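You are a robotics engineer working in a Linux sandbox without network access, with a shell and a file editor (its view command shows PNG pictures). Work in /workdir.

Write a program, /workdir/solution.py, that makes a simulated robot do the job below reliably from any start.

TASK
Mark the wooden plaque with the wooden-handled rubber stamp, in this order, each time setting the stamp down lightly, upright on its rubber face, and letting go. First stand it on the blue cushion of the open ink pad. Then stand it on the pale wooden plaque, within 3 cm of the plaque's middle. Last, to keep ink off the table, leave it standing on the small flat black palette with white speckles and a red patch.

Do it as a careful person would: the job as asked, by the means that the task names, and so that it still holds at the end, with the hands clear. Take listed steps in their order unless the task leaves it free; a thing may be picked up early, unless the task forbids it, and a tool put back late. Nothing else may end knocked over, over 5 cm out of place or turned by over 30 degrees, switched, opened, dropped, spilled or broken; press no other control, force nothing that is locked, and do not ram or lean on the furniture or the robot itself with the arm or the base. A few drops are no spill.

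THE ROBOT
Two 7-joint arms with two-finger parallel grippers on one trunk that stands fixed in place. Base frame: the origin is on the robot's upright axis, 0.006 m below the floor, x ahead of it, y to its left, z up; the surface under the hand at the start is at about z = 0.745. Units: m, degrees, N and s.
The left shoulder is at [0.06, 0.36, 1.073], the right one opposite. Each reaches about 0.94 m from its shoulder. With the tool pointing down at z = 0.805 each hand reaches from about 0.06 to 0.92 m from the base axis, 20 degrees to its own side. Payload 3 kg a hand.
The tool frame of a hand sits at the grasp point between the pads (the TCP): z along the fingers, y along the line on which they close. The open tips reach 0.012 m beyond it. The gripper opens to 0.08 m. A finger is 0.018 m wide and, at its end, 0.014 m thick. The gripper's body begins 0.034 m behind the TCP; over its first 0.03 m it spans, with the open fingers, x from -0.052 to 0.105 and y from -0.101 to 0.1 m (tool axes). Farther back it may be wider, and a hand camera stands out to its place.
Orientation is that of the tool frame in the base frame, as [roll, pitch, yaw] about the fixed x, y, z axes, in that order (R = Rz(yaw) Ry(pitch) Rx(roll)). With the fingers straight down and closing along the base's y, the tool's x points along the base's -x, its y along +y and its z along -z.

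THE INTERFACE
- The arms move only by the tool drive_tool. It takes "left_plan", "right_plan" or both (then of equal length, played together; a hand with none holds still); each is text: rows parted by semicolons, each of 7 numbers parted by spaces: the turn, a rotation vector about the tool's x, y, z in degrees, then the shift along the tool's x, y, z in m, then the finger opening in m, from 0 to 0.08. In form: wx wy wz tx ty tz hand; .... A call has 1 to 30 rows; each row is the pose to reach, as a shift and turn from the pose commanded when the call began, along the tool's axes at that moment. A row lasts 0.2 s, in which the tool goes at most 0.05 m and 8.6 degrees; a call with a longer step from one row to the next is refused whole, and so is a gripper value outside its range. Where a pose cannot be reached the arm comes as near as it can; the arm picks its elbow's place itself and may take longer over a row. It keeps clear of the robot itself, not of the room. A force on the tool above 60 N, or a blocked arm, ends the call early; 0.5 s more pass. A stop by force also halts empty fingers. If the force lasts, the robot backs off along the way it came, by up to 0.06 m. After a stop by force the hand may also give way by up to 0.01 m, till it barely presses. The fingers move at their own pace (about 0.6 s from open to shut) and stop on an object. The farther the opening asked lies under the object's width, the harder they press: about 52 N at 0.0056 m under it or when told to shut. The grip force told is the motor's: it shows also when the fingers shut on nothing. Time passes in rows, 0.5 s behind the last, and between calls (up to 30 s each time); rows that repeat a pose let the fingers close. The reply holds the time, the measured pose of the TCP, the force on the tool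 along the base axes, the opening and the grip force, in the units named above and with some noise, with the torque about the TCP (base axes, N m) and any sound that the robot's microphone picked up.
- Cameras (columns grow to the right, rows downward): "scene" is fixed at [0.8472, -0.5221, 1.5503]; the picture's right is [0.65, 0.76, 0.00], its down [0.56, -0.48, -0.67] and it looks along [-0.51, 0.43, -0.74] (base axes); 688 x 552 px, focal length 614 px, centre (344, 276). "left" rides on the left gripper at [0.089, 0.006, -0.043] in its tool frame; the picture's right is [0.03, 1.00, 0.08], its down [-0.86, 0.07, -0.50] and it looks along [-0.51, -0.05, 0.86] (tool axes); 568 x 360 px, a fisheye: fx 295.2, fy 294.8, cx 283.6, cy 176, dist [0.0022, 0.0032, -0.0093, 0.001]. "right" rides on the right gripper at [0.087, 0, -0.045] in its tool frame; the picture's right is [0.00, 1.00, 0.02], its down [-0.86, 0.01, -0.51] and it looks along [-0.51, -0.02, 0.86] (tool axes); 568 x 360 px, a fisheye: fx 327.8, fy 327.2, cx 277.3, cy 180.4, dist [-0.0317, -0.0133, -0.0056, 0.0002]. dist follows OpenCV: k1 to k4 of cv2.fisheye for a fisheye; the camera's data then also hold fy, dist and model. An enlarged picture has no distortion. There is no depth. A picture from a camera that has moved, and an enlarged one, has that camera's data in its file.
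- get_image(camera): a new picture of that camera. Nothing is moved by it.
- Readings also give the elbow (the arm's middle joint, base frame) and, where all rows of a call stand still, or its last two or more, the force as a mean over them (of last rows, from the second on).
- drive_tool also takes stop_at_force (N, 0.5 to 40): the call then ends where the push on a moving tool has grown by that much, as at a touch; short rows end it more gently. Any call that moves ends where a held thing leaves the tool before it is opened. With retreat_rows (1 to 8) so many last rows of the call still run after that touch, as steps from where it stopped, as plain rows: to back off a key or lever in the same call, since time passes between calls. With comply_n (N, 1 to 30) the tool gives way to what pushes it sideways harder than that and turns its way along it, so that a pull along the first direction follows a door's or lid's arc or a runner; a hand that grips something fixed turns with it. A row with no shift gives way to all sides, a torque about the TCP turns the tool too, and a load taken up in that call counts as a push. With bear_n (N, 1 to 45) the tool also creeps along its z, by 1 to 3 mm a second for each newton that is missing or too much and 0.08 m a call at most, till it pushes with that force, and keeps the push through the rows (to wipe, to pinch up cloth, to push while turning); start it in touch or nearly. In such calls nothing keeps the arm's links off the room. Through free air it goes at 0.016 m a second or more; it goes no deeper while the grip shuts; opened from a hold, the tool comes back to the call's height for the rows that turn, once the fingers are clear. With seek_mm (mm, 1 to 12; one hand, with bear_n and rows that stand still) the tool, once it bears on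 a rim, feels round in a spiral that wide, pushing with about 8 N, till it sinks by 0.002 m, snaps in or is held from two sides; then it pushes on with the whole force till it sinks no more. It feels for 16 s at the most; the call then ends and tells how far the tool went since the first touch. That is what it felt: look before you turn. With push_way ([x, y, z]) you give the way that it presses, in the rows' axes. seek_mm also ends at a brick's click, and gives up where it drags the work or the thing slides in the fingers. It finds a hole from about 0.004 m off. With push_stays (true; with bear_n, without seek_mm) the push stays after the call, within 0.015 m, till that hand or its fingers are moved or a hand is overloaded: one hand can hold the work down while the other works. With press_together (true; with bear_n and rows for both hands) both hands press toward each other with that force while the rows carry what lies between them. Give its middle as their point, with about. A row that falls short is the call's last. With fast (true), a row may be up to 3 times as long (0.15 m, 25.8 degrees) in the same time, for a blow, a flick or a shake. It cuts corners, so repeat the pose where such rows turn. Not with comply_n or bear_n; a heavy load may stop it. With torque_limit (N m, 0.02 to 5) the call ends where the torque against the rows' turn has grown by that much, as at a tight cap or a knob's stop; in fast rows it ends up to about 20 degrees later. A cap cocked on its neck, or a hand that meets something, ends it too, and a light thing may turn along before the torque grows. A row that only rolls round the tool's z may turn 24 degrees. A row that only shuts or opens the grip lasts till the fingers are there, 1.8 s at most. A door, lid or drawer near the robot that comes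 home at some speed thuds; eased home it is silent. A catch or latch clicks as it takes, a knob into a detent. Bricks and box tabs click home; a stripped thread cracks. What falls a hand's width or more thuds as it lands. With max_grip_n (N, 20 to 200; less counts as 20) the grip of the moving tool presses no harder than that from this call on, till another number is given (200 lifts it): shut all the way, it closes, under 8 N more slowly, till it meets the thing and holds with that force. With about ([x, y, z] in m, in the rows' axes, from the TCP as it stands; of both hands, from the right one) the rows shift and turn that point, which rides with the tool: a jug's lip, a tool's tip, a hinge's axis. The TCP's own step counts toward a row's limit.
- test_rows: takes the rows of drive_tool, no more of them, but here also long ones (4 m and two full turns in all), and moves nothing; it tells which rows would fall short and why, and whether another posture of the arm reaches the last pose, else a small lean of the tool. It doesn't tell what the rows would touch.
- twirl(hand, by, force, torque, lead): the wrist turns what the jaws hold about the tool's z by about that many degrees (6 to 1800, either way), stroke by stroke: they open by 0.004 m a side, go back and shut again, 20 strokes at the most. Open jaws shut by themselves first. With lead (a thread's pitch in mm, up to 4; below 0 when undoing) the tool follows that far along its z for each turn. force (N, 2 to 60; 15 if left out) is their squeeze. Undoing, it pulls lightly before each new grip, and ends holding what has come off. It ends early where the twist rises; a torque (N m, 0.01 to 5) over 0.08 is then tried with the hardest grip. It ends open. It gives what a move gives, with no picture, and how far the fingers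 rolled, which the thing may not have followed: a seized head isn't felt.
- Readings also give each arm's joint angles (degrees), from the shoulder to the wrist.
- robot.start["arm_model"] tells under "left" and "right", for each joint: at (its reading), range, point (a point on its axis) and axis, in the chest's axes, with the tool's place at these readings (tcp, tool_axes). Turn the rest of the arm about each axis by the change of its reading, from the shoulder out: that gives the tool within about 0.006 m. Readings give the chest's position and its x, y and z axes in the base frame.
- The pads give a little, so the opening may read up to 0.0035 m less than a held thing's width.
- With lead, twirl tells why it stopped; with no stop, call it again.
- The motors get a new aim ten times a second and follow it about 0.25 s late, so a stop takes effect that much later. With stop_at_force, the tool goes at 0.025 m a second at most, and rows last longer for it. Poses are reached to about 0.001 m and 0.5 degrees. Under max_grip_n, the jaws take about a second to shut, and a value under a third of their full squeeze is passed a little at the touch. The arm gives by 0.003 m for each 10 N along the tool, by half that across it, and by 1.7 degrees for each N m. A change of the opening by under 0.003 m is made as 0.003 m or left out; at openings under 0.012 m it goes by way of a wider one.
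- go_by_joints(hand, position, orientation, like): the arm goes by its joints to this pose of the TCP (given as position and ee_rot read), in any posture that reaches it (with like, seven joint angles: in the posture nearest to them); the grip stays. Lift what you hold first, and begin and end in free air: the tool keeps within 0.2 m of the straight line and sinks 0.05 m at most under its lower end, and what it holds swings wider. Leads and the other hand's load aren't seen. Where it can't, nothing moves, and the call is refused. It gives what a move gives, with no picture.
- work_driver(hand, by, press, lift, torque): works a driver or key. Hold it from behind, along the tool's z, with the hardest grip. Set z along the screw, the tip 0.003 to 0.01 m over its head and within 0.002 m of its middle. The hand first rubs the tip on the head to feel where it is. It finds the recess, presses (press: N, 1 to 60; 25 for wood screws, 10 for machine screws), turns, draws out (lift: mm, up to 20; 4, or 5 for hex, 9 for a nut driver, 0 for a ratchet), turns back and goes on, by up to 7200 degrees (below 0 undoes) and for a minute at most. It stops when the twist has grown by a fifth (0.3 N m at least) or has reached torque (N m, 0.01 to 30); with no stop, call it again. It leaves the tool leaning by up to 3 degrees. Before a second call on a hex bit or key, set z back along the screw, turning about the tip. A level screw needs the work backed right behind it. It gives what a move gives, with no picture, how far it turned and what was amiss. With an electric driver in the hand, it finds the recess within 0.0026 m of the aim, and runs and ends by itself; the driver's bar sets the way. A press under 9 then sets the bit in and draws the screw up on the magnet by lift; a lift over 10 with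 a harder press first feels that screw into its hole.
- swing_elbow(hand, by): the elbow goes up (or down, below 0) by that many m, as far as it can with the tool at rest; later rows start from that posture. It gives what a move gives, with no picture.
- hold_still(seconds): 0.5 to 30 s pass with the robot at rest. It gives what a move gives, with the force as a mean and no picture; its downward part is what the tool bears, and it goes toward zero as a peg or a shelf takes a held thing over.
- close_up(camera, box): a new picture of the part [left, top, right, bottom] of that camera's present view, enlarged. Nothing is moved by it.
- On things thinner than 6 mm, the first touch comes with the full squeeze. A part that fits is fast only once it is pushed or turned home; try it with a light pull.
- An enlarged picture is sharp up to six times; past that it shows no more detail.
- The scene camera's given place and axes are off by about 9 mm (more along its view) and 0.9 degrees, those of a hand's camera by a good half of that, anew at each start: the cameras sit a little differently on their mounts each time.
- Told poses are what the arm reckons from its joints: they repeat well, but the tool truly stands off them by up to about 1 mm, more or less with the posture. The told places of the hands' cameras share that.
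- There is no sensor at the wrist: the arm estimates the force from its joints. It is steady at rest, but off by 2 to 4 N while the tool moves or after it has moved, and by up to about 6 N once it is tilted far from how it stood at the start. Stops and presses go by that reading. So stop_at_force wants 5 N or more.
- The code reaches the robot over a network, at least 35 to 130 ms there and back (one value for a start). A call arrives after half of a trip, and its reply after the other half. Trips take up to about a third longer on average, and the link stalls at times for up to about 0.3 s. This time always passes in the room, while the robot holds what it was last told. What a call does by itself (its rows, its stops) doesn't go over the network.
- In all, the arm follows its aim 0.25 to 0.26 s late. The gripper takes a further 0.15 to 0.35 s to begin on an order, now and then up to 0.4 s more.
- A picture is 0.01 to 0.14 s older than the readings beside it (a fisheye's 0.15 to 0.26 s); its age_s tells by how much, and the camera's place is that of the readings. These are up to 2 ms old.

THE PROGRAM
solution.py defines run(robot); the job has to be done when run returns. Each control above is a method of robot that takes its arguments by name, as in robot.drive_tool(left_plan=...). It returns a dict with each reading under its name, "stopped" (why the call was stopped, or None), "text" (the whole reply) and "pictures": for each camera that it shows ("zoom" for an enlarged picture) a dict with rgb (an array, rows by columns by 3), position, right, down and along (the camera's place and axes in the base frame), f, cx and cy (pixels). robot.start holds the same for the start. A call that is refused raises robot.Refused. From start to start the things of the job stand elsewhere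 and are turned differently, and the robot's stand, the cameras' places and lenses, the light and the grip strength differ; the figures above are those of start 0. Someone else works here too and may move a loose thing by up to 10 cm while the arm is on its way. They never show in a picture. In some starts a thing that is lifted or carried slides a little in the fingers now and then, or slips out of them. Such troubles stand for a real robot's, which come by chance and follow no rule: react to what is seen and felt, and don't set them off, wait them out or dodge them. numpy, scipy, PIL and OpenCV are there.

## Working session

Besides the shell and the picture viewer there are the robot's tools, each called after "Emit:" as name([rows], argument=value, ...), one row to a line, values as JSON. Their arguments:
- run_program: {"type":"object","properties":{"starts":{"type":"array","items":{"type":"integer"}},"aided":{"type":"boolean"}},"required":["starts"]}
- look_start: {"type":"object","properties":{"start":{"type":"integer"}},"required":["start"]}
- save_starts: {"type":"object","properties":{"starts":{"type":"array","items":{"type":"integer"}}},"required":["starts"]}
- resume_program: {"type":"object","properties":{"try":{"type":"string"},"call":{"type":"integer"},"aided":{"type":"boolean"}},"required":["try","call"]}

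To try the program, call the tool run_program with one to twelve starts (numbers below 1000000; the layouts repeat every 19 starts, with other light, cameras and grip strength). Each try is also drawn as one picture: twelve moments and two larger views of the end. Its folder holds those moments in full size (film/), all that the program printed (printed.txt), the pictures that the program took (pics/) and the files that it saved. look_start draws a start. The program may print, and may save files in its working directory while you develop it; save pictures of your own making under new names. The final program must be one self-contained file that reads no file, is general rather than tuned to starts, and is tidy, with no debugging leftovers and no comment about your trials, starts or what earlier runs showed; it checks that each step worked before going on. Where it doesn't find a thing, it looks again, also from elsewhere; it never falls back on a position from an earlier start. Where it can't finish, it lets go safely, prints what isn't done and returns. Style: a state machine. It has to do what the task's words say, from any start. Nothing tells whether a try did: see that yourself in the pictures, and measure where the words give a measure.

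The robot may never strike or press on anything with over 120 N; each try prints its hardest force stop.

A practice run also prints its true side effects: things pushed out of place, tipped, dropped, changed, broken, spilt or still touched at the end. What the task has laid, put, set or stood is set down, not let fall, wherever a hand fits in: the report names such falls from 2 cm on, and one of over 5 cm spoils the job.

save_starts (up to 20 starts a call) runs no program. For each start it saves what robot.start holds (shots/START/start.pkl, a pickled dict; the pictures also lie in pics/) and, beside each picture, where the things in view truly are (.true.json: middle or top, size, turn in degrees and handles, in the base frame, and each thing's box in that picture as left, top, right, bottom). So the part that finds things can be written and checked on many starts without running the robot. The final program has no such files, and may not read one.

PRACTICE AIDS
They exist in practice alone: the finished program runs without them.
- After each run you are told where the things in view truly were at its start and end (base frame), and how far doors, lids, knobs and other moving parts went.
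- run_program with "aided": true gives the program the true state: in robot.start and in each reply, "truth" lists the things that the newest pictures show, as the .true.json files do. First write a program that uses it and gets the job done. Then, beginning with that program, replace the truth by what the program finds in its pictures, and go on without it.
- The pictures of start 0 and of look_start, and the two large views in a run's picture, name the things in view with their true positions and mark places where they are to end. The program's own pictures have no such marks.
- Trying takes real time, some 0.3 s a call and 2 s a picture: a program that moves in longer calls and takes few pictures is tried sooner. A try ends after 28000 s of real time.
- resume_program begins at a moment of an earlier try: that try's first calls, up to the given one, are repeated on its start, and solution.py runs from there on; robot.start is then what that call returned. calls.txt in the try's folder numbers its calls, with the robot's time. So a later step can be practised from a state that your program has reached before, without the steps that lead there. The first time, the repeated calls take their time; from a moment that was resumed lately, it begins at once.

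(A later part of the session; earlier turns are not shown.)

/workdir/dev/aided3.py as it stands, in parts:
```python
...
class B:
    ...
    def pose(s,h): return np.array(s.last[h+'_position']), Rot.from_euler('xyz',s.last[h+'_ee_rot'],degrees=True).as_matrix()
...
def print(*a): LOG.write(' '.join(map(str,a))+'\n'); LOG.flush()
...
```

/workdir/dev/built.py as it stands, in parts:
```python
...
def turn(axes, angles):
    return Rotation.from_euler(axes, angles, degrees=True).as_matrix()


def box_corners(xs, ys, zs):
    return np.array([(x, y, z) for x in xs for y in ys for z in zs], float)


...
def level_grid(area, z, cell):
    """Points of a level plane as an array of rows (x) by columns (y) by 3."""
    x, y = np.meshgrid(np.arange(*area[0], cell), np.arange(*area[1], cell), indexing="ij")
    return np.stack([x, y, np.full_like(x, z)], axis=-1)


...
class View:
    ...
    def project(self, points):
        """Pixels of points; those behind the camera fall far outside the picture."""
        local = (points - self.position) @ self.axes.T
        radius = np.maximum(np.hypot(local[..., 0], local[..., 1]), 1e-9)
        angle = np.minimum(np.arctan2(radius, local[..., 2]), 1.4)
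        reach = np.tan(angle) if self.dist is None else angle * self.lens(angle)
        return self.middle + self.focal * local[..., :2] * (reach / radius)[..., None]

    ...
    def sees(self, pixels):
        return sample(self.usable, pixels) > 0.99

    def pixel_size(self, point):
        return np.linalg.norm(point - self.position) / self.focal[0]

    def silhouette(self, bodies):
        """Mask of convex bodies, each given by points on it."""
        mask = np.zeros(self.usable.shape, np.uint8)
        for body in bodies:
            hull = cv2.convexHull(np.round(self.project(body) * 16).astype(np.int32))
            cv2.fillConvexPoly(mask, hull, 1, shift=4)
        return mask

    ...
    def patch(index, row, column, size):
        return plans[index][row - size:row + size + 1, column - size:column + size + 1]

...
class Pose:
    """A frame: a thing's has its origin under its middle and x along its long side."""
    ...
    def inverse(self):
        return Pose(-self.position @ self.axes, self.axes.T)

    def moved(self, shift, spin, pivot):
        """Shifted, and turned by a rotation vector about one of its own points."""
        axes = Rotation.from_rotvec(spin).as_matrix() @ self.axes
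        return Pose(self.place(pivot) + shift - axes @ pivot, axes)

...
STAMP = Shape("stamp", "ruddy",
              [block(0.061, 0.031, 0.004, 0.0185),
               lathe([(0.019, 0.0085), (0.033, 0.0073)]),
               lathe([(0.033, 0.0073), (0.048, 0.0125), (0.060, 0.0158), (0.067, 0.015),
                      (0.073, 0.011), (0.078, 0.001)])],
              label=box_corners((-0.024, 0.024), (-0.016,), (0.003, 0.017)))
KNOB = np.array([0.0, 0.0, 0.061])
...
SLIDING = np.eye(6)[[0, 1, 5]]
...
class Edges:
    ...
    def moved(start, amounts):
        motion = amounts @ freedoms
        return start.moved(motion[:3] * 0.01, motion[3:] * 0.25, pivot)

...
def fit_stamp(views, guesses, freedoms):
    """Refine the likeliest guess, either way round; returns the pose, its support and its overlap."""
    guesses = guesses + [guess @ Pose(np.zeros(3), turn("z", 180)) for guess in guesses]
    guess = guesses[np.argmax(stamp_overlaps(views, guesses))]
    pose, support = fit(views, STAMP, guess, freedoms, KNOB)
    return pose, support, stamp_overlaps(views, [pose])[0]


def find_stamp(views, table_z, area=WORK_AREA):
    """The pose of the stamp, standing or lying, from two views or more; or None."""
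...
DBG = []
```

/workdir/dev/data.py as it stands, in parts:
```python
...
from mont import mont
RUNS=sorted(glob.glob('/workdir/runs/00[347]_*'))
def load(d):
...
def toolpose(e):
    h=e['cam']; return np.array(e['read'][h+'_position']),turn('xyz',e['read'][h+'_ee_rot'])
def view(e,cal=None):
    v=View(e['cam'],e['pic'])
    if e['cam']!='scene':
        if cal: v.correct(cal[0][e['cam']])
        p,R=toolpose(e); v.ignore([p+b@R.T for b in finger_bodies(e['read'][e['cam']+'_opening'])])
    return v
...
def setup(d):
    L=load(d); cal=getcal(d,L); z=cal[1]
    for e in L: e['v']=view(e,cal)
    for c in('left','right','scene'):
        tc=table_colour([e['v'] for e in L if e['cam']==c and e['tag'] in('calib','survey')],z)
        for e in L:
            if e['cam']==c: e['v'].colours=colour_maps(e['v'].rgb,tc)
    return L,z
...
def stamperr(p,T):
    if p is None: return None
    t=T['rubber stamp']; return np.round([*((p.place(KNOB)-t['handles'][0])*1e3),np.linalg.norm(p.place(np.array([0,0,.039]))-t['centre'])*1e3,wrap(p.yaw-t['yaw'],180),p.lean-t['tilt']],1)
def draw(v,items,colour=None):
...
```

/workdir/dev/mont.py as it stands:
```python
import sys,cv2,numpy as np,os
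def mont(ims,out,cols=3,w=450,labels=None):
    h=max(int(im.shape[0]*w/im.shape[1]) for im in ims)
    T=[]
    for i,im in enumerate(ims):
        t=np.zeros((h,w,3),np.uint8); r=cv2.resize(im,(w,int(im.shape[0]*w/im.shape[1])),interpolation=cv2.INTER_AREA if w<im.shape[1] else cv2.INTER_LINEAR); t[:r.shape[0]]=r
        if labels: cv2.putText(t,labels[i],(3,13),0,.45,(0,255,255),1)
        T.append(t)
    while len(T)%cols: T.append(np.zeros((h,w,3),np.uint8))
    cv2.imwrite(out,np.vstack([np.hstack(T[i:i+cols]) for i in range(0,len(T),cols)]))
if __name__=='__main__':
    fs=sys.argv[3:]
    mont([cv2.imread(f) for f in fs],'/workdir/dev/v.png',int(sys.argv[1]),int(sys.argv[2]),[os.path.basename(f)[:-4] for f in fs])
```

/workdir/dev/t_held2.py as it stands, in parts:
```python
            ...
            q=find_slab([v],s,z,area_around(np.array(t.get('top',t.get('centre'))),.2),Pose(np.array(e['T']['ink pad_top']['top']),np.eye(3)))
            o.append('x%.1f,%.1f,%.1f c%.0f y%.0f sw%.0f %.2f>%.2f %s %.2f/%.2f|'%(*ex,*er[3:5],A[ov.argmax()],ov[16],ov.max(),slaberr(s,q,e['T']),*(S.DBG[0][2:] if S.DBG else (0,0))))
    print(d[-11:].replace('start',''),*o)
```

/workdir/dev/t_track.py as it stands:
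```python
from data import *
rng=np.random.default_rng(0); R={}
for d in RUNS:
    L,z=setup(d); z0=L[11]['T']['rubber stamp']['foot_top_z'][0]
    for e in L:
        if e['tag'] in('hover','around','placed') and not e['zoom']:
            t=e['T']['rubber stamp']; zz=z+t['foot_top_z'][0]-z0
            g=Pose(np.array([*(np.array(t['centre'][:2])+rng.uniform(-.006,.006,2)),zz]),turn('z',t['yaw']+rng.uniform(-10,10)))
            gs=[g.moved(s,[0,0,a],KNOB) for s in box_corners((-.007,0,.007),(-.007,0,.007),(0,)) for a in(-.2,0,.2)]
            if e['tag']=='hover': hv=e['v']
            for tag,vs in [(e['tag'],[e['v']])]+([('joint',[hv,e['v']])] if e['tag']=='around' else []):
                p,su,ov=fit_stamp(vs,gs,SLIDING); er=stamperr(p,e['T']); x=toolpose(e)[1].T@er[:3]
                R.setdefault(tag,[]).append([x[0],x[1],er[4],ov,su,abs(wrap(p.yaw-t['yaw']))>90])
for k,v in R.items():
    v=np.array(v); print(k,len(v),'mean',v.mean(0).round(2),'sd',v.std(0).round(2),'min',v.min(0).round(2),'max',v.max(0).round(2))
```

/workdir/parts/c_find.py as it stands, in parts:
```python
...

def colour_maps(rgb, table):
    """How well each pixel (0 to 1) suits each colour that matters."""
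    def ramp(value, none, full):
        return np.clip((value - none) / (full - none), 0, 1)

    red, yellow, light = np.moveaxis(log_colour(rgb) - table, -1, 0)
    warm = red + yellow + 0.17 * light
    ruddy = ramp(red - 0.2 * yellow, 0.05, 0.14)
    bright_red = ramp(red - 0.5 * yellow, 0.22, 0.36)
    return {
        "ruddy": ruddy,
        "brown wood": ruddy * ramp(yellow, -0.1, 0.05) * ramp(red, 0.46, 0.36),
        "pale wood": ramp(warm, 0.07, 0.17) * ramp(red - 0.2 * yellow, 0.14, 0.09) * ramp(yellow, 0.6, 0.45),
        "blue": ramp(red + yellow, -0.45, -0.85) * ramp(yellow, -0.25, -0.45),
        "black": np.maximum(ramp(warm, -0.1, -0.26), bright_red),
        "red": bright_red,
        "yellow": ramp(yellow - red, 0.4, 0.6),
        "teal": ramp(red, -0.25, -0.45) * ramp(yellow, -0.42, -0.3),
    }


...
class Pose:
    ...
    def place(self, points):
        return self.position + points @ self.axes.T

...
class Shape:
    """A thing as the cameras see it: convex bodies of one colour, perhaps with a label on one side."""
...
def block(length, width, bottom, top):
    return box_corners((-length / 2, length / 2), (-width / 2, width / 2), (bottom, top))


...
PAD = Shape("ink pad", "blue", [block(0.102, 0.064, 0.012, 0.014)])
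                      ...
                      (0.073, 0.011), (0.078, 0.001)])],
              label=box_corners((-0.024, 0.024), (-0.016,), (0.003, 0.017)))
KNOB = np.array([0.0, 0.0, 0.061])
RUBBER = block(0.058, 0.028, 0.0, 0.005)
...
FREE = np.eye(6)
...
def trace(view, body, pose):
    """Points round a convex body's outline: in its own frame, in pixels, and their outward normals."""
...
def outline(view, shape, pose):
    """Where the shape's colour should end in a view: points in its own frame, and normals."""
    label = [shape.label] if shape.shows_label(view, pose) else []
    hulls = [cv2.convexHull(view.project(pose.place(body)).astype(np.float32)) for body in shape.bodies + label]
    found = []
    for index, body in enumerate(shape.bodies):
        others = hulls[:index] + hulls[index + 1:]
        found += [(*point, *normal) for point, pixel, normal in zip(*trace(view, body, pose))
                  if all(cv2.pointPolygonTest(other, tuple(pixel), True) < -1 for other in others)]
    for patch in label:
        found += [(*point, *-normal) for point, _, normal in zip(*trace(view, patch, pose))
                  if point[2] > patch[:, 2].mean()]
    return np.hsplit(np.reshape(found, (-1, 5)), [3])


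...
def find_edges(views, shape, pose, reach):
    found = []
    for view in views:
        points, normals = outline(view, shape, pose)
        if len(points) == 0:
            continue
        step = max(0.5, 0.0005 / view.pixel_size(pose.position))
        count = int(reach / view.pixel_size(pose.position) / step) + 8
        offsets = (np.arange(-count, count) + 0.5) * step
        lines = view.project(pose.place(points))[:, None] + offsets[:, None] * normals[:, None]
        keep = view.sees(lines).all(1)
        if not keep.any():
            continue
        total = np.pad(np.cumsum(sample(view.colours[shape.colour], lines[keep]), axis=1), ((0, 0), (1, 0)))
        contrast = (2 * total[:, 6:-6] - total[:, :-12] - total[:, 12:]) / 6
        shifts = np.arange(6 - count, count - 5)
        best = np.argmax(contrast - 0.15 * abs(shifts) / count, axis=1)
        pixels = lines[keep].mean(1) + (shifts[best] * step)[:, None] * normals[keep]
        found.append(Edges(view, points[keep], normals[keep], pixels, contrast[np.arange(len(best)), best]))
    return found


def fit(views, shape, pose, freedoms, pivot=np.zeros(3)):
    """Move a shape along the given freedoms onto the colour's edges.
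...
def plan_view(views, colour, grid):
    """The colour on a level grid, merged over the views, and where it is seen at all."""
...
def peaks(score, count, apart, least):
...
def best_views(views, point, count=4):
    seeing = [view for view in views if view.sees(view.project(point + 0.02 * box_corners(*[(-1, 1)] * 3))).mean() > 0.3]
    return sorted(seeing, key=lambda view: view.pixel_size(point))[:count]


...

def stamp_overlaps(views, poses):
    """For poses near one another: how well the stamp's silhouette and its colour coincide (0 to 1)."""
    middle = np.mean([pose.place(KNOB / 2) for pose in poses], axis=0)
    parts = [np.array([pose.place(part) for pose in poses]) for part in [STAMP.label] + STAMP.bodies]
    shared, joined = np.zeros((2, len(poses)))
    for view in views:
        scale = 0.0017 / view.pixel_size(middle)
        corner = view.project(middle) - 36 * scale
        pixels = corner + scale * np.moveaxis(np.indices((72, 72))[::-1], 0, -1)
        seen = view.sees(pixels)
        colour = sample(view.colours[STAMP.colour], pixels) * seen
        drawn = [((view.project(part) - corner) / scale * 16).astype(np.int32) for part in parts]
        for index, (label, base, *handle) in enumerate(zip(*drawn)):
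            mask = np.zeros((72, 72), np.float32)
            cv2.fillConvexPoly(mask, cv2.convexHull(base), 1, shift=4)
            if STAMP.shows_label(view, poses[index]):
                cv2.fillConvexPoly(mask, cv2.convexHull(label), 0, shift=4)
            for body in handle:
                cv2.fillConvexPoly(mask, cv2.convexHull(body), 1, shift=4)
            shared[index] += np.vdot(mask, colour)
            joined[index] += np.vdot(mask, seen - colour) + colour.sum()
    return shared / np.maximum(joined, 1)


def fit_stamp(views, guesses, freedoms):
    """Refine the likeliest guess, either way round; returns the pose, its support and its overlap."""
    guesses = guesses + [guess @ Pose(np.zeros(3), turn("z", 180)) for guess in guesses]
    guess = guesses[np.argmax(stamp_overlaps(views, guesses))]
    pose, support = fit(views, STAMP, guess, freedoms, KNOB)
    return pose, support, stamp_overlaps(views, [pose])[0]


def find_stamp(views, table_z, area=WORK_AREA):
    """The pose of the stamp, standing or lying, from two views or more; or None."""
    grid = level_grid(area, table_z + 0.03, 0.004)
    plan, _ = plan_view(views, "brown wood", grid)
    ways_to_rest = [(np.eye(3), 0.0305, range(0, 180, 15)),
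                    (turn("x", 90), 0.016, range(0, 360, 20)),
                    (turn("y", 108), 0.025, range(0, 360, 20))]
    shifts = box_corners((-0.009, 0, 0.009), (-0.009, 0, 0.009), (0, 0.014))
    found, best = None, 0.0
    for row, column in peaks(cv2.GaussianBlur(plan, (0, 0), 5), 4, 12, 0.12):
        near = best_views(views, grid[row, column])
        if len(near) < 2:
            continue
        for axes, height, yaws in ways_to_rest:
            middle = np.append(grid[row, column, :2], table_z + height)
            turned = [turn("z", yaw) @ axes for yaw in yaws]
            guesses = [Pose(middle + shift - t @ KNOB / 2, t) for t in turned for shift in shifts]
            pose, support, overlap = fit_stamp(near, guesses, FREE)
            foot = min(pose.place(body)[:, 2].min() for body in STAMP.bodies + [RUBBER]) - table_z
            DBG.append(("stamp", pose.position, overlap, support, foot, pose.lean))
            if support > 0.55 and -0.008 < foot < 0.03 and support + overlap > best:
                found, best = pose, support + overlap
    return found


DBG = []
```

```bash
cd /workdir/dev; cat > t_held.py <<'E'
from data import *
R={}
def F(v,tool,held,k):
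    g=tool@held
    gs=[g.moved(np.zeros(3),tool.axes[:,1]*np.radians(b)+g.axes[:,2]*np.radians(a),KNOB) for a in(-16,-8,0,8,16) for b in range(-32,33,4)]
    return fit_stamp([v],gs,np.array([[0,0,0,*tool.axes[:,0]*.3],[0,0,0,*tool.axes[:,1]],[0,0,0,*g.axes[:,2]],[*g.axes[:,2]*k,0,0,0]]))
KS=(.05,.1,.2,.5)
for d in RUNS:
    L,z=setup(d); z0=L[11]['T']['rubber stamp']['foot_top_z'][0]; o=[]
    for e in L:
        if e['cam']=='scene' or e['zoom']: continue
        tool=Pose(*toolpose(e)); v=e['v']
        if e['tag']=='hover': hv=v
        if e['tag']=='around':
            t=e['T']['rubber stamp']; st=Pose(np.array([*t['centre'][:2],z+t['foot_top_z'][0]-z0]),turn('z',t['yaw'])); st=fit_stamp([hv,v],[st],SLIDING)[0]; held=tool.inverse()@st
            B={k:F(v,tool,held,k)[0] for k in KS}; B={k:b.inverse()@(st if b.axes[:,0]@st.axes[:,0]>0 else st@Pose(np.zeros(3),turn('z',180))) for k,b in B.items()}
            held=Pose(held.position*[1,0,1],held.axes)
        if e['tag'] in('low','carry') and e['read'][e['cam']+'_opening']>.02 and e['T']['rubber stamp']['tilt']<30:
            for k in KS:
                p,su,ov=F(v,tool,held,k)
                for rel in(0,1):
                    er=stamperr(p@B[k] if rel else p,e['T'])
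                    if ov>.4: R.setdefault((d[14:17],k,rel),[]).append([er[3],abs(er[4]),abs(er[5]),ov,su])
for k,v in sorted(R.items()):
    v=np.array(v); print(k,len(v),'mean',v.mean(0).round(2),'min',v.min(0).round(2)[3:],'max',v.max(0).round(2)[:3])
E
python t_held.py
```

```text
('003', 0.05, 0) 18 mean [6.02 2.17 3.99 0.74 0.81] min [0.58 0.43] max [24.8 17.1 23.8]
('003', 0.05, 1) 18 mean [5.53 2.26 4.   0.74 0.81] min [0.58 0.43] max [26.2 18.  24.1]
('003', 0.1, 0) 18 mean [4.16 1.6  3.27 0.76 0.85] min [0.59 0.57] max [13.2 13.3 11.7]
('003', 0.1, 1) 18 mean [3.65 1.62 3.11 0.76 0.85] min [0.59 0.57] max [14.7 14.  11.2]
('003', 0.2, 0) 18 mean [2.42 1.37 2.39 0.78 0.88] min [0.59 0.62] max [ 4.2 11.8 11.7]
('003', 0.2, 1) 18 mean [1.74 1.52 2.27 0.78 0.88] min [0.59 0.62] max [ 3.6 12.5 10.5]
('003', 0.5, 0) 18 mean [2.46 1.42 2.48 0.78 0.88] min [0.59 0.66] max [ 4.3 12.4 11.9]
('003', 0.5, 1) 18 mean [1.76 1.5  2.34 0.78 0.88] min [0.59 0.66] max [ 3.7 13.2 10.7]
('004', 0.05, 0) 56 mean [1.95 0.51 1.45 0.82 0.92] min [0.67 0.72] max [4.2 2.1 9.8]
('004', 0.05, 1) 56 mean [1.48 0.85 1.39 0.82 0.92] min [0.67 0.72] max [3.8 2.7 8.8]
('004', 0.1, 0) 56 mean [2.27 0.49 1.22 0.82 0.93] min [0.68 0.71] max [7.9 2.  3. ]
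('004', 0.1, 1) 56 mean [1.58 0.91 1.17 0.82 0.93] min [0.68 0.71] max [8.6 2.8 2.9]
('004', 0.2, 0) 56 mean [2.35 0.51 1.24 0.82 0.93] min [0.67 0.67] max [8.7 2.1 3.5]
('004', 0.2, 1) 56 mean [1.65 0.88 1.18 0.82 0.93] min [0.67 0.67] max [9.4 2.8 3.1]
('004', 0.5, 0) 56 mean [2.47 0.49 1.37 0.82 0.93] min [0.67 0.65] max [7.5 1.8 3.2]
('004', 0.5, 1) 56 mean [1.69 0.8  1.24 0.82 0.93] min [0.67 0.65] max [8.2 2.8 3.2]
('007', 0.05, 0) 56 mean [3.13 0.54 1.96 0.79 0.94] min [0.61 0.81] max [6.9 1.7 9.5]
('007', 0.05, 1) 56 mean [2.02 0.94 2.03 0.79 0.94] min [0.61 0.81] max [6.2 3.2 9.7]
('007', 0.1, 0) 56 mean [3.83 0.59 1.75 0.8  0.94] min [0.61 0.67] max [11.1  3.4  8.5]
('007', 0.1, 1) 56 mean [2.58 0.93 1.7  0.8  0.94] min [0.61 0.67] max [11.5  4.5  8.8]
('007', 0.2, 0) 56 mean [4.17 0.6  2.21 0.8  0.94] min [0.61 0.7 ] max [14.2  2.2  9. ]
('007', 0.2, 1) 56 mean [2.82 0.79 2.03 0.8  0.94] min [0.61 0.7 ] max [10.7  2.5  8.9]
('007', 0.5, 0) 56 mean [4.31 0.56 2.46 0.8  0.95] min [0.61 0.84] max [14.6  1.9  8.8]
('007', 0.5, 1) 56 mean [3.01 0.9  2.46 0.8  0.95] min [0.61 0.84] max [11.   2.1  8.7]
```

```bash
cd /workdir/dev; cat > t_fall.py <<'E'
from data import *
import time
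ims=[];lab=[]
for d in RUNS:
    L,z=setup(d); o=[]
    for tags in(('calib','park'),('fallen',)):
        E=[e for e in L if e['tag'] in tags and e['cam']!='scene']
        if not E: continue
        T=E[-1]['T']; S.DBG.clear(); t=time.time(); p=find_stamp([e['v'] for e in E],z)
        o+=[T['rubber stamp']['tilt'],stamperr(p,T),' '.join('%.2f/%.2f'%x[2:4] for x in sorted(S.DBG,key=lambda x:-x[2]-x[3])[:2]),'far',' '.join('%.2f/%.2f'%x[2:4] for x in sorted([x for x in S.DBG if np.linalg.norm(x[1]-T['rubber stamp']['centre'])>.08],key=lambda x:-x[2]-x[3])[:1]),'%.1f|'%(time.time()-t)]
        if 'fallen' in tags:
            v=E[-1]['v']; u=np.clip(v.project(np.array(T['rubber stamp']['centre'])).astype(int),100,[468,260]); ims.append(draw(v,[(STAMP,p)])[u[1]-100:u[1]+100,u[0]-100:u[0]+100]); lab.append(d[14:])
    print(d[-11:].replace('start',''),*o)
mont(ims,'v.png',8,190,lab)
E
python t_fall.py
```

```text
003_12 0 [ 1.3 -0.2 -0.8  1.1 -0.2  2. ] 0.86/0.93 0.67/0.55 far 0.67/0.55 2.0|
/003_3 0 [ 0.1  1.5  0.3  1.6 -0.8  0.3] 0.85/0.97 0.58/0.65 far 0.58/0.65 1.9|
/003_5 0 [ 1.8 -0.8 -3.5  3.5  0.5  4.2] 0.75/0.90 0.70/0.62 far 0.70/0.62 1.8|
/004_0 0 [ 2.2  0.4 -0.2  1.7  1.   1.5] 0.86/0.95 0.59/0.56 far 0.59/0.56 1.7| 108 [ -0.1   0.9   5.8   5.4 -16.4  -1.2] 0.70/0.83 0.51/1.00 far 0.51/1.00 0.9|
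/004_1 0 [-0.1  0.3 -1.6  1.6 -0.6  0.4] 0.90/0.98 0.67/0.52 far 0.49/0.50 1.9| 0 [-1.2 -0.7  0.9  1.4 -0.3  1.3] 0.85/0.93 0.72/0.60 far 0.39/0.52 1.5|
004_10 0 [ 0.5  0.9 -0.9  1.4 -1.1  0.2] 0.91/1.00 0.71/0.56 far 0.52/0.62 1.6| 0 [ 0.2  0.8  0.6  1.  -0.4  0.5] 0.89/1.00 0.53/0.76 far 0.53/0.76 1.0|
004_11 0 [ 0.3 -1.3  0.6  1.3 -0.2  0.9] 0.87/0.97 0.66/0.57 far 0.66/0.57 1.9| 0 [ 0.9 -0.2  0.3  1.2  0.5  0.6] 0.81/0.96 0.70/0.66 far 0.33/0.28 0.8|
004_13 0 [ 0.4  0.8 -2.7  2.8  0.2  1.1] 0.88/0.94 0.64/0.62 far 0.64/0.62 1.9| 89 [-1.8 -0.6  2.7  2.4 -0.5 -5.1] 0.80/0.97 0.60/0.74 far 0.56/0.71 0.9|
004_14 0 [ 1.5  1.4 -1.8  2.6 -0.3  0.7] 0.86/0.96 0.44/0.62 far 0.44/0.62 1.6| 0 [ 0.6  1.8  0.9  2.1 -1.1  0.8] 0.86/0.91 0.60/0.81 far 0.60/0.81 1.4|
/004_2 0 [ 2.1 -1.5 -1.1  3.4  0.2  0.3] 0.87/0.93 0.73/0.55 far 0.62/0.60 1.8| 89 [-3.  -2.   0.8  3.8 -0.2  2.2] 0.72/0.98 0.58/0.78 far  0.6|
/004_4 0 [-0.2  0.1 -1.8  1.9 -0.2  1.2] 0.89/0.97 0.66/0.48 far 0.43/0.41 1.3| 89 [-1.9  0.2  2.1  2.5  0.  -2.9] 0.65/0.79 0.63/0.57 far 0.63/0.57 1.1|
/004_6 0 [ 0.3  0.5  0.3  0.9 -0.3  1. ] 0.88/0.91 0.65/0.51 far 0.58/0.56 2.0| 89 [ 0.2  0.6 -1.5  1.5  0.4  3.3] 0.85/0.99 0.74/0.81 far 0.37/0.68 0.6|
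/004_7 0 [ 1.1 -0.2  0.8  1.7 -1.   2.2] 0.82/0.94 0.65/0.57 far 0.56/0.56 1.8| 108 None 0.37/0.74 0.32/0.61 far 0.37/0.74 0.3|
/004_8 0 [-0.3  0.9  0.   1.1 -0.6  1.2] 0.83/0.97 0.63/0.62 far 0.63/0.62 2.0| 0 [-0.4  0.6  2.6  2.6 -0.4  0.4] 0.87/0.97 0.78/0.67 far 0.38/0.46 0.8|
/004_9 0 [-1.  -0.8 -2.3  2.3 -1.2  2.2] 0.81/0.93 0.73/0.62 far 0.54/0.51 1.6| 99 [193.   33.9  17.4 237.7 -17.5 -19.1] 0.54/0.80 0.57/0.71 far 0.54/0.80 1.5|
/007_0 0 [ 1.9 -0.2 -0.1  1.5  0.9  1.1] 0.85/0.94 0.62/0.61 far 0.62/0.61 1.9| 89 [ 1.1 -1.9  1.2  2.5  0.6 -1.4] 0.70/0.87 0.56/0.64 far  0.4|
007_15 0 [ 0.1  0.3 -2.5  2.6 -0.4  0.7] 0.83/0.97 0.65/0.54 far 0.59/0.57 1.8| 89 [-0.2  0.7 -1.   0.4  0.1  1.3] 0.61/0.78 0.52/0.75 far 0.52/0.75 1.0|
007_16 0 [ 0.7 -2.3 -1.9  3.1 -0.8  0.2] 0.87/0.97 0.61/0.45 far 0.53/0.51 1.9| 89 None 0.34/0.46 0.34/0.34 far 0.34/0.46 0.3|
007_17 0 [ 1.5 -1.1 -0.1  1.8 -1.   0.4] 0.90/0.95 0.70/0.53 far 0.67/0.56 1.5| 108 [247.6  55.6  67.9 271.4  -6.7 -81.8] 0.75/0.80 0.43/0.58 far 0.75/0.80 1.1|
007_18 0 [ 0.9  0.8 -0.   1.7 -0.6  1. ] 0.91/0.99 0.67/0.63 far 0.67/0.63 1.9| 89 [387.4  23.5  -5.5 393.6  60.4  42.4] 0.65/0.80 0.75/0.67 far 0.65/0.80 1.1|
007_22 0 [ 1.4 -0.  -1.   1.7 -0.5  0.2] 0.88/0.98 0.63/0.40 far 0.49/0.47 2.0| 89 [ 0.6  1.   1.6  1.8 -0.2  0.8] 0.81/0.99 0.61/0.72 far 0.36/0.49 0.7|
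007_24 0 [ 3.1 -0.5 -3.   3.5  1.   3.8] 0.78/0.95 0.64/0.61 far 0.64/0.61 1.7| 0 [-0.9  0.6  4.6  4.9  0.3  1. ] 0.75/0.95 0.68/0.62 far 0.50/0.33 1.2|
007_31 0 [-0.2  0.   0.7  1.   0.2  1.5] 0.88/0.97 0.64/0.56 far 0.64/0.56 1.9| 89 [-0.3 -0.8  3.1  2.6  0.9 -1.1] 0.82/0.88 0.71/0.72 far 0.26/0.36 0.6|
007_47 0 [-0.7  1.8 -0.5  1.7 -0.   1.2] 0.90/0.96 0.75/0.58 far 0.53/0.53 1.8| 89 [ 0.2  1.2  0.7  1.2  0.2 -2.9] 0.66/0.78 0.59/0.66 far 0.48/0.53 0.7|
/007_6 0 [ 0.2  0.3  0.2  0.8 -0.3  0.9] 0.88/0.94 0.66/0.52 far 0.58/0.56 1.9| 89 [-0.2  0.3  0.2  1.4  0.2 -3.3] 0.65/0.83 0.66/0.64 far 0.66/0.64 1.4|
```

View /workdir/dev/v.png

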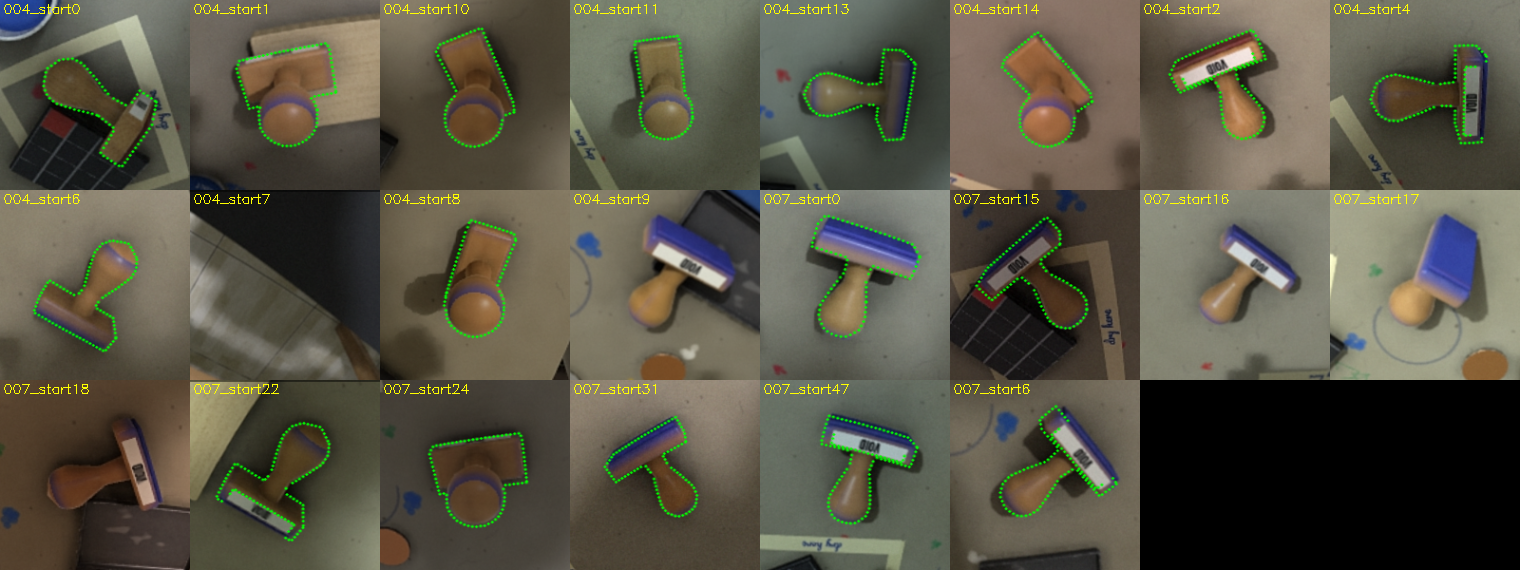

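```bash
cd /workdir && cat > dev/ed.py <<'E'
class Ed:
    def __init__(s,f): s.f='/workdir/parts/'+f; s.s=open(s.f).read()
    def rep(s,a,b):
        assert s.s.count(a)==1,(s.s.count(a),a); s.s=s.s.replace(a,b); s.w()
    def sec(s,a,b,new):
        i=s.s.index(a); j=s.s.index(b,i+1) if b else len(s.s); s.s=s.s[:i]+new+s.s[j:]; s.w()
    def w(s): open(s.f,'w').write(s.s)
E
cd dev && python - <<'E'
from ed import *
e=Ed('c_find.py')
e.rep('''    return {
        "ruddy": ruddy,''','''    blue = ramp(red + yellow, -0.45, -0.85) * ramp(yellow, -0.25, -0.45)
    return {
        "ruddy": ruddy,
        "ruddy or inked": np.minimum(ruddy + blue * (1 - cushion), 1),''')
e.rep('"blue": ramp(red + yellow, -0.45, -0.85) * ramp(yellow, -0.25, -0.45),','"blue": blue,')
e.rep('''def colour_maps(rgb, table):
    """How well each pixel (0 to 1) suits each colour that matters."""''','''def colour_maps(rgb, table, cushion):
    """How well each pixel (0 to 1) suits each colour; cushion masks the ink pad, where it is known."""''')
e.rep('''KNOB = np.array''','''FALLEN_STAMP = replace(STAMP, colour="ruddy or inked", bodies=[block(0.061, 0.031, 0.0, 0.0185)] + STAMP.bodies[1:])
KNOB = np.array''')
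e.rep('''def stamp_overlaps(views, poses):''','''def stamp_shape(pose):
    return FALLEN_STAMP if pose.lean > 45 else STAMP


def stamp_overlaps(views, poses):''')
e.rep('''    middle = np.mean([pose.place''','''    shape = stamp_shape(poses[0])
    middle = np.mean([pose.place''')
e.rep('[STAMP.label] + STAMP.bodies]','[shape.label] + shape.bodies]')
e.rep('view.colours[STAMP.colour]','view.colours[shape.colour]')
e.rep('if STAMP.shows_label','if shape.shows_label')
e.rep('fit(views, STAMP, guess','fit(views, stamp_shape(guess), guess')
s=open('data.py').read()
s=s.replace("e['v'].colours=colour_maps(e['v'].rgb,tc)","e['v'].colours=colour_maps(e['v'].rgb,tc,e['v'].silhouette([pad.place(PAD.bodies[0]*[1.05,1.1,1])]))").replace("    for c in('left','right','scene')","    t=L[-1]['T']['ink pad_top']; pad=Pose(np.array([*t['top'][:2],z]),turn('z',t['yaw']))\n    for c in('left','right','scene')")
open('data.py','w').write(s)
E
sed -i "s/for tags in(('calib','park'),('fallen',))/for tags in(('fallen',),)/" t_fall.py; python t_fall.py
```

```text
003_12
/003_3
/003_5
/004_0 108 [ 260.6  204.7   64.2  334.    -4.7 -101. ] 0.51/1.00 0.64/0.74 far 0.51/1.00 0.8|
/004_1 0 [-1.2 -0.7  0.9  1.4 -0.3  1.3] 0.85/0.93 0.71/0.62 far 0.39/0.52 1.4|
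004_10 0 [ 0.2  0.8  0.6  1.  -0.4  0.5] 0.89/1.00 0.58/0.88 far 0.58/0.88 1.0|
004_11 0 [ 0.9 -0.2  0.3  1.2  0.5  0.6] 0.81/0.96 0.68/0.67 far 0.32/0.47 0.8|
004_13 89 [ 0.5 -0.3 -3.4  3.1  0.6 -0.1] 0.80/0.96 0.61/0.74 far 0.62/0.71 0.9|
004_14 0 [ 0.6  1.8  0.9  2.1 -1.1  0.8] 0.86/0.91 0.62/0.63 far 0.62/0.63 1.4|
/004_2 89 [-2.2 -1.2  3.   3.1  0.9 -2.3] 0.68/0.97 0.58/0.76 far  0.6|
/004_4 89 [-1.3 -0.   2.3  1.9  0.3 -4.3] 0.66/0.89 0.62/0.57 far 0.62/0.57 1.1|
/004_6 89 [-0.   0.2 -2.6  1.8  0.5  3.8] 0.83/0.94 0.75/0.77 far 0.36/0.66 0.6|
/004_7 108 None 0.37/0.74 0.26/0.18 far 0.37/0.74 0.3|
/004_8 0 [-0.4  0.6  2.6  2.6 -0.4  0.4] 0.87/0.97 0.75/0.67 far 0.38/0.46 0.8|
/004_9 99 [-0.5 -0.7  0.2  1.4 -0.7 -1.3] 0.64/0.85 0.61/0.80 far 0.61/0.80 1.4|
/007_0 89 [ 2.1 -0.9  1.1  2.5  0.4 -1.7] 0.77/0.96 0.59/0.58 far  0.4|
007_15 89 [-1.5  2.1 -0.8  1.8  0.3  0.2] 0.60/0.82 0.52/0.75 far 0.52/0.75 1.1|
007_16 89 None 0.34/0.34 0.29/0.38 far 0.34/0.34 0.3|
007_17 108 [ 0.9 -1.3  1.5  0.9 -2.9 -1.5] 0.73/0.87 0.75/0.80 far 0.75/0.80 1.1|
007_18 89 [-0.1  1.3 -0.3  2.2 -0.2 -1.1] 0.65/0.91 0.69/0.82 far 0.69/0.82 1.1|
007_22 89 [ 0.4  0.8  2.   1.6 -0.3 -0.5] 0.75/0.94 0.60/0.72 far 0.34/0.48 0.7|
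007_24 0 [-0.9  0.6  4.6  4.9  0.3  1. ] 0.75/0.95 0.65/0.70 far 0.50/0.33 1.2|
007_31 89 [-0.4  0.3  2.1  1.4  0.3 -0.9] 0.84/0.96 0.72/0.74 far 0.34/0.33 0.6|
007_47 89 [ 0.9  1.1  0.8  1.   0.2 -4.7] 0.69/0.92 0.64/0.78 far 0.51/0.58 0.6|
/007_6 89 [-0.3  0.3  0.5  1.1  0.1 -3.1] 0.67/0.88 0.65/0.64 far 0.65/0.64 1.4|
```

View /workdir/dev/v.png

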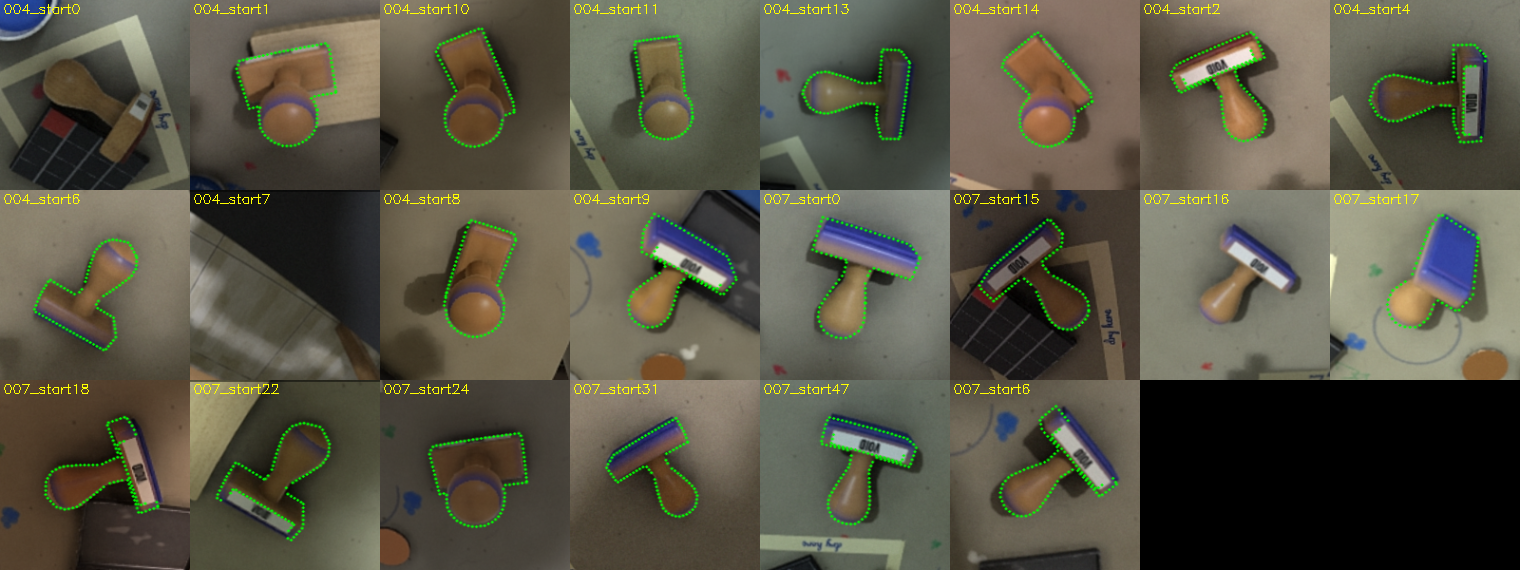

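```bash
cd /workdir/dev && python - <<'E'
from ed import *
e=Ed('c_find.py')
e.rep('box_corners((-0.024, 0.024), (-0.016,), (0.003, 0.017))','box_corners((-0.025, 0.025), (-0.016,), (0.003, 0.0175))')
e.sec('FALLEN_STAMP =','KNOB = np','''FALLEN_STAMP = Shape("stamp", "ruddy or inked", [block(0.061, 0.031, 0.0, 0.0185)] + STAMP.bodies[1:],
                     label=box_corners((-0.025, 0.025), (-0.016,), (0.007, 0.0185)))
''')
e.rep('''                  if point[2] > patch[:, 2].mean()]''','''                  if cv2.pointPolygonTest(hulls[0], tuple(pixel), True) * view.pixel_size(pose.position) > 0.003]''')
e.rep('for point, _, normal in zip(*trace(view, patch','for point, pixel, normal in zip(*trace(view, patch')
e.sec('def find_stamp','DBG = []','''def find_stamp(views, table_z, area=WORK_AREA):
    """The pose of the stamp, standing or lying, from two views or more; or None."""
    grid = level_grid(area, table_z + 0.03, 0.004)
    plan, _ = plan_view(views, "brown wood", grid)
    ways_to_rest = [(np.eye(3), 0.030, 0.030, range(0, 180, 15)),
                    (turn("x", 90), 0.040, 0.016, range(0, 360, 20)),
                    (turn("y", 108), 0.040, 0.022, range(0, 360, 20))]
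    shifts = box_corners((-0.01, 0, 0.01), (-0.01, 0, 0.01), (0, 0.014))
    found, best = None, 0.0
    for row, column in peaks(cv2.GaussianBlur(plan, (0, 0), 4), 4, 12, 0.08):
        near = best_views(views, grid[row, column])
        if len(near) < 2:
            continue
        for axes, along, height, yaws in ways_to_rest:
            middle = np.append(grid[row, column, :2], table_z + height)
            turned = [turn("z", yaw) @ axes for yaw in yaws]
            guesses = [Pose(middle + shift - along * t[:, 2], t) for t in turned for shift in shifts]
            pose, support, overlap = fit_stamp(near, guesses, FREE)
            foot = pose.place(np.vstack(FALLEN_STAMP.bodies))[:, 2].min() - table_z
            in_sight = sum(view.sees(view.project(pose.place(np.array([0 * KNOB, KNOB])))) for view in near)
            plausible = -0.008 < foot < 0.025 and abs(pose.lean - guesses[0].lean) < 22 and in_sight.sum() >= 3
            if plausible: DBG.append(("stamp", pose.position, overlap, support, foot, pose.lean))
            if plausible and support > 0.65 and overlap > 0.55 and support + overlap > best:
                found, best = pose, support + overlap
    return found


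''')
E
sed -i "s/for tags in(('fallen',),)/for tags in(('calib','park'),('fallen',))/" t_fall.py; python t_fall.py; python t_track.py
```

```text
003_12 0 [ 1.3 -0.  -0.8  1.  -0.   2.1] 0.83/0.95 0.58/0.42 far 0.58/0.42 1.9|
/003_3 0 [ 0.   1.4  0.1  1.6 -0.7  0.4] 0.85/0.97 0.63/0.45 far 0.46/0.56 1.8|
/003_5 0 [ 1.7 -0.8 -3.6  3.6  0.4  4.2] 0.75/0.90 0.59/0.43 far 0.59/0.43 1.7|
/004_0 0 [ 2.1  0.4 -0.2  1.5  1.   1.6] 0.86/0.96 0.62/0.46 far 0.49/0.48 1.7| 108 [  1.3  -0.1   4.1   4.4 -14.4   0.9] 0.63/0.81 0.54/0.59 far  0.8|
/004_1 0 [-0.   0.2 -1.9  1.9 -0.8  0.1] 0.90/0.98 0.69/0.55 far 0.48/0.59 1.9| 0 [-1.1 -0.7  0.8  1.3 -0.   1.4] 0.85/0.93 0.71/0.61 far 0.26/0.59 0.7|
004_10 0 [ 0.6  0.9 -0.8  1.4 -1.4  0.1] 0.90/0.99 0.50/0.60 far 0.50/0.60 1.8| 0 [-0.1  0.6 -0.4  1.   0.   1.7] 0.91/0.93 0.69/0.54 far  1.0|
004_11 0 [ 0.3 -1.2  1.1  1.6  0.1  0.6] 0.86/0.98 0.71/0.60 far 0.63/0.64 1.8| 0 [ 0.9 -0.3  0.1  1.   1.2  0.4] 0.81/0.95 0.68/0.66 far  0.8|
004_13 0 [ 0.4  0.8 -2.8  2.9  0.1  1.2] 0.89/0.96 0.61/0.57 far 0.61/0.57 1.9| 89 [ 0.5 -0.2 -3.4  3.1  0.6 -0.1] 0.80/0.97 0.45/0.52 far 0.45/0.52 0.9|
004_14 0 [ 1.6  1.4 -2.1  2.8 -0.3  1. ] 0.86/0.95 0.54/0.53 far 0.44/0.60 1.7| 0 [ 0.7  1.7  0.9  2.  -2.5  0.7] 0.89/0.97 0.64/0.49 far  1.4|
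/004_2 0 [ 2.1 -1.4 -1.1  3.3  0.2  0.3] 0.87/0.92 0.74/0.55 far 0.57/0.58 1.8| 89 [-1.5 -1.3  2.3  3.  -0.   1. ] 0.66/0.96 0.55/0.73 far  0.6|
/004_4 0 [-0.2  0.1 -1.7  1.9 -0.4  1.4] 0.89/0.97 0.64/0.50 far 0.50/0.42 1.5| 89 [-0.8 -0.1  1.1  1.3  0.3 -2.2] 0.73/0.94 0.49/0.66 far  1.1|
/004_6 0 [ 0.3  0.5  0.3  0.9 -0.2  0.9] 0.88/0.92 0.67/0.49 far 0.57/0.58 1.9| 89 [-0.1  0.2 -2.5  1.7  0.5  3.7] 0.83/0.94 0.75/0.75 far  0.5|
/004_7 0 [ 1.1 -0.2  0.9  1.7 -1.3  2.3] 0.82/0.94 0.60/0.60 far 0.53/0.54 1.7| 108 None  far  0.0|
/004_8 0 [-0.3  0.8  0.   1.1  0.   1.1] 0.83/0.97 0.65/0.51 far  1.9| 0 [-0.4  0.7  2.2  2.2 -0.7  0.6] 0.88/0.97 0.75/0.66 far  0.8|
/004_9 0 [-1.  -0.8 -2.3  2.3 -1.2  2.2] 0.81/0.93 0.52/0.53 far 0.52/0.53 1.6| 99 [187.8  33.8  18.8 233.1 -14.6 -17.8] 0.61/0.80 0.63/0.69 far 0.61/0.80 1.5|
/007_0 0 [ 1.8 -0.2 -0.2  1.3  1.   1.4] 0.86/0.96 0.62/0.63 far 0.62/0.63 1.9| 89 [ 2.2 -0.9  1.1  2.5  0.4 -1.4] 0.77/0.96 0.49/0.58 far  0.4|
007_15 0 [ 0.   0.4 -2.6  2.6 -0.1  1.1] 0.84/0.97 0.63/0.52 far 0.56/0.44 1.4| 89 [-0.7  0.4  0.6  1.3 -0.4 -1.6] 0.62/0.88 0.49/0.64 far 0.28/0.38 1.0|
007_16 0 [ 0.6 -2.4 -1.8  3.1 -1.1  0.5] 0.87/0.97 0.65/0.51 far 0.53/0.53 1.9| 89 None  far  0.3|
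007_17 0 [ 1.5 -1.  -0.1  1.8 -1.   0.4] 0.90/0.95 0.71/0.56 far 0.58/0.44 1.5| 108 [ 0.8 -1.   2.   1.3 -2.5 -1.4] 0.73/0.94 0.56/0.46 far  1.1|
007_18 0 [ 0.9  0.8 -0.   1.7 -0.6  1. ] 0.91/0.99 0.65/0.51 far 0.65/0.51 2.0| 89 [ 0.2  1.1  2.4  2.4 -0.7 -1.6] 0.66/0.89 0.53/0.56 far 0.46/0.39 1.1|
007_22 0 [ 1.4 -0.  -1.1  1.7 -0.4  0.3] 0.89/0.99 0.62/0.44 far 0.50/0.43 1.9| 89 [ 0.8  1.   1.6  1.6 -0.2 -0.7] 0.74/0.85 0.60/0.73 far  0.7|
007_24 0 [ 3.  -0.4 -3.2  3.5  1.2  3.8] 0.78/0.94 0.48/0.53 far 0.48/0.53 1.6| 0 [-1.1  0.6  5.2  5.4  0.4  0.7] 0.75/0.95 0.65/0.69 far 0.34/0.30 1.5|
007_31 0 [-0.3 -0.   0.5  0.9  0.1  1.5] 0.88/0.98 0.60/0.45 far 0.60/0.45 1.9| 89 [-0.2  0.3  1.9  1.2  0.3 -1.2] 0.85/0.95 0.73/0.68 far 0.28/0.26 0.6|
007_47 0 [-0.7  1.8 -0.5  1.7 -0.   1.2] 0.90/0.96 0.53/0.54 far 0.53/0.54 1.7| 89 [ 1.1  1.1  0.7  0.9  0.4 -3.4] 0.77/0.97 0.47/0.56 far  0.7|
/007_6 0 [ 0.2  0.3 -0.7  0.9 -0.6  0.6] 0.90/0.99 0.56/0.59 far 0.56/0.59 1.9| 89 [-0.7 -0.   1.7  0.5  0.2 -2.8] 0.73/0.95 0.63/0.62 far 0.63/0.62 1.4|
hover 71 mean [-0.68  0.03  0.09  0.85  0.97  0.27] sd [1.18 1.03 2.11 0.05 0.03 0.44] min [-5.38 -1.93 -5.4   0.71  0.87  0.  ] max [1.62 2.8  4.1  0.92 1.   1.  ]
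around 71 mean [1.97 0.05 0.26 0.79 0.91 0.15] sd [1.23 1.   1.59 0.06 0.06 0.36] min [-1.54 -1.86 -3.4   0.66  0.73  0.  ] max [4.85 2.19 8.3  0.87 0.99 1.  ]
joint 71 mean [0.14 0.01 0.13 0.83 0.94 0.15] sd [0.96 0.98 1.52 0.04 0.04 0.36] min [-2.11 -1.86 -3.5   0.72  0.77  0.  ] max [2.31 2.4  3.   0.9  1.   1.  ]
placed 65 mean [-0.32  0.02  0.16  0.81  0.95  0.35] sd [0.97 1.01 2.02 0.06 0.05 0.48] min [-2.71 -2.36 -5.2   0.57  0.72  0.  ] max [1.81 2.4  4.1  0.92 1.   1.  ]
```

```bash
cd /workdir/dev && python - <<'E'
from ed import *
e=Ed('c_find.py')
e.rep('''                  if cv2.pointPolygonTest(hulls[0], tuple(pixel), True) * view.pixel_size(pose.position) > 0.003]''','''                  if point[2] > patch[:, 2].mean()]''')
e.rep('for point, pixel, normal in zip(*trace(view, patch','for point, _, normal in zip(*trace(view, patch')
from data import *
ims=[]
for d in('007_start16','004_start9'):
    L,z=setup('/workdir/runs/'+d)
    for e in L:
        if e['tag']=='fallen' and e['cam']!='scene':
            v=e['v']; ims+=[v.picture['rgb'][...,::-1],(np.dstack([v.colours['ruddy or inked'],v.colours['brown wood'],v.colours['ruddy']])*255).astype(np.uint8)]
mont(ims,'v.png',4,330)
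E
```

```text
(no output)
```

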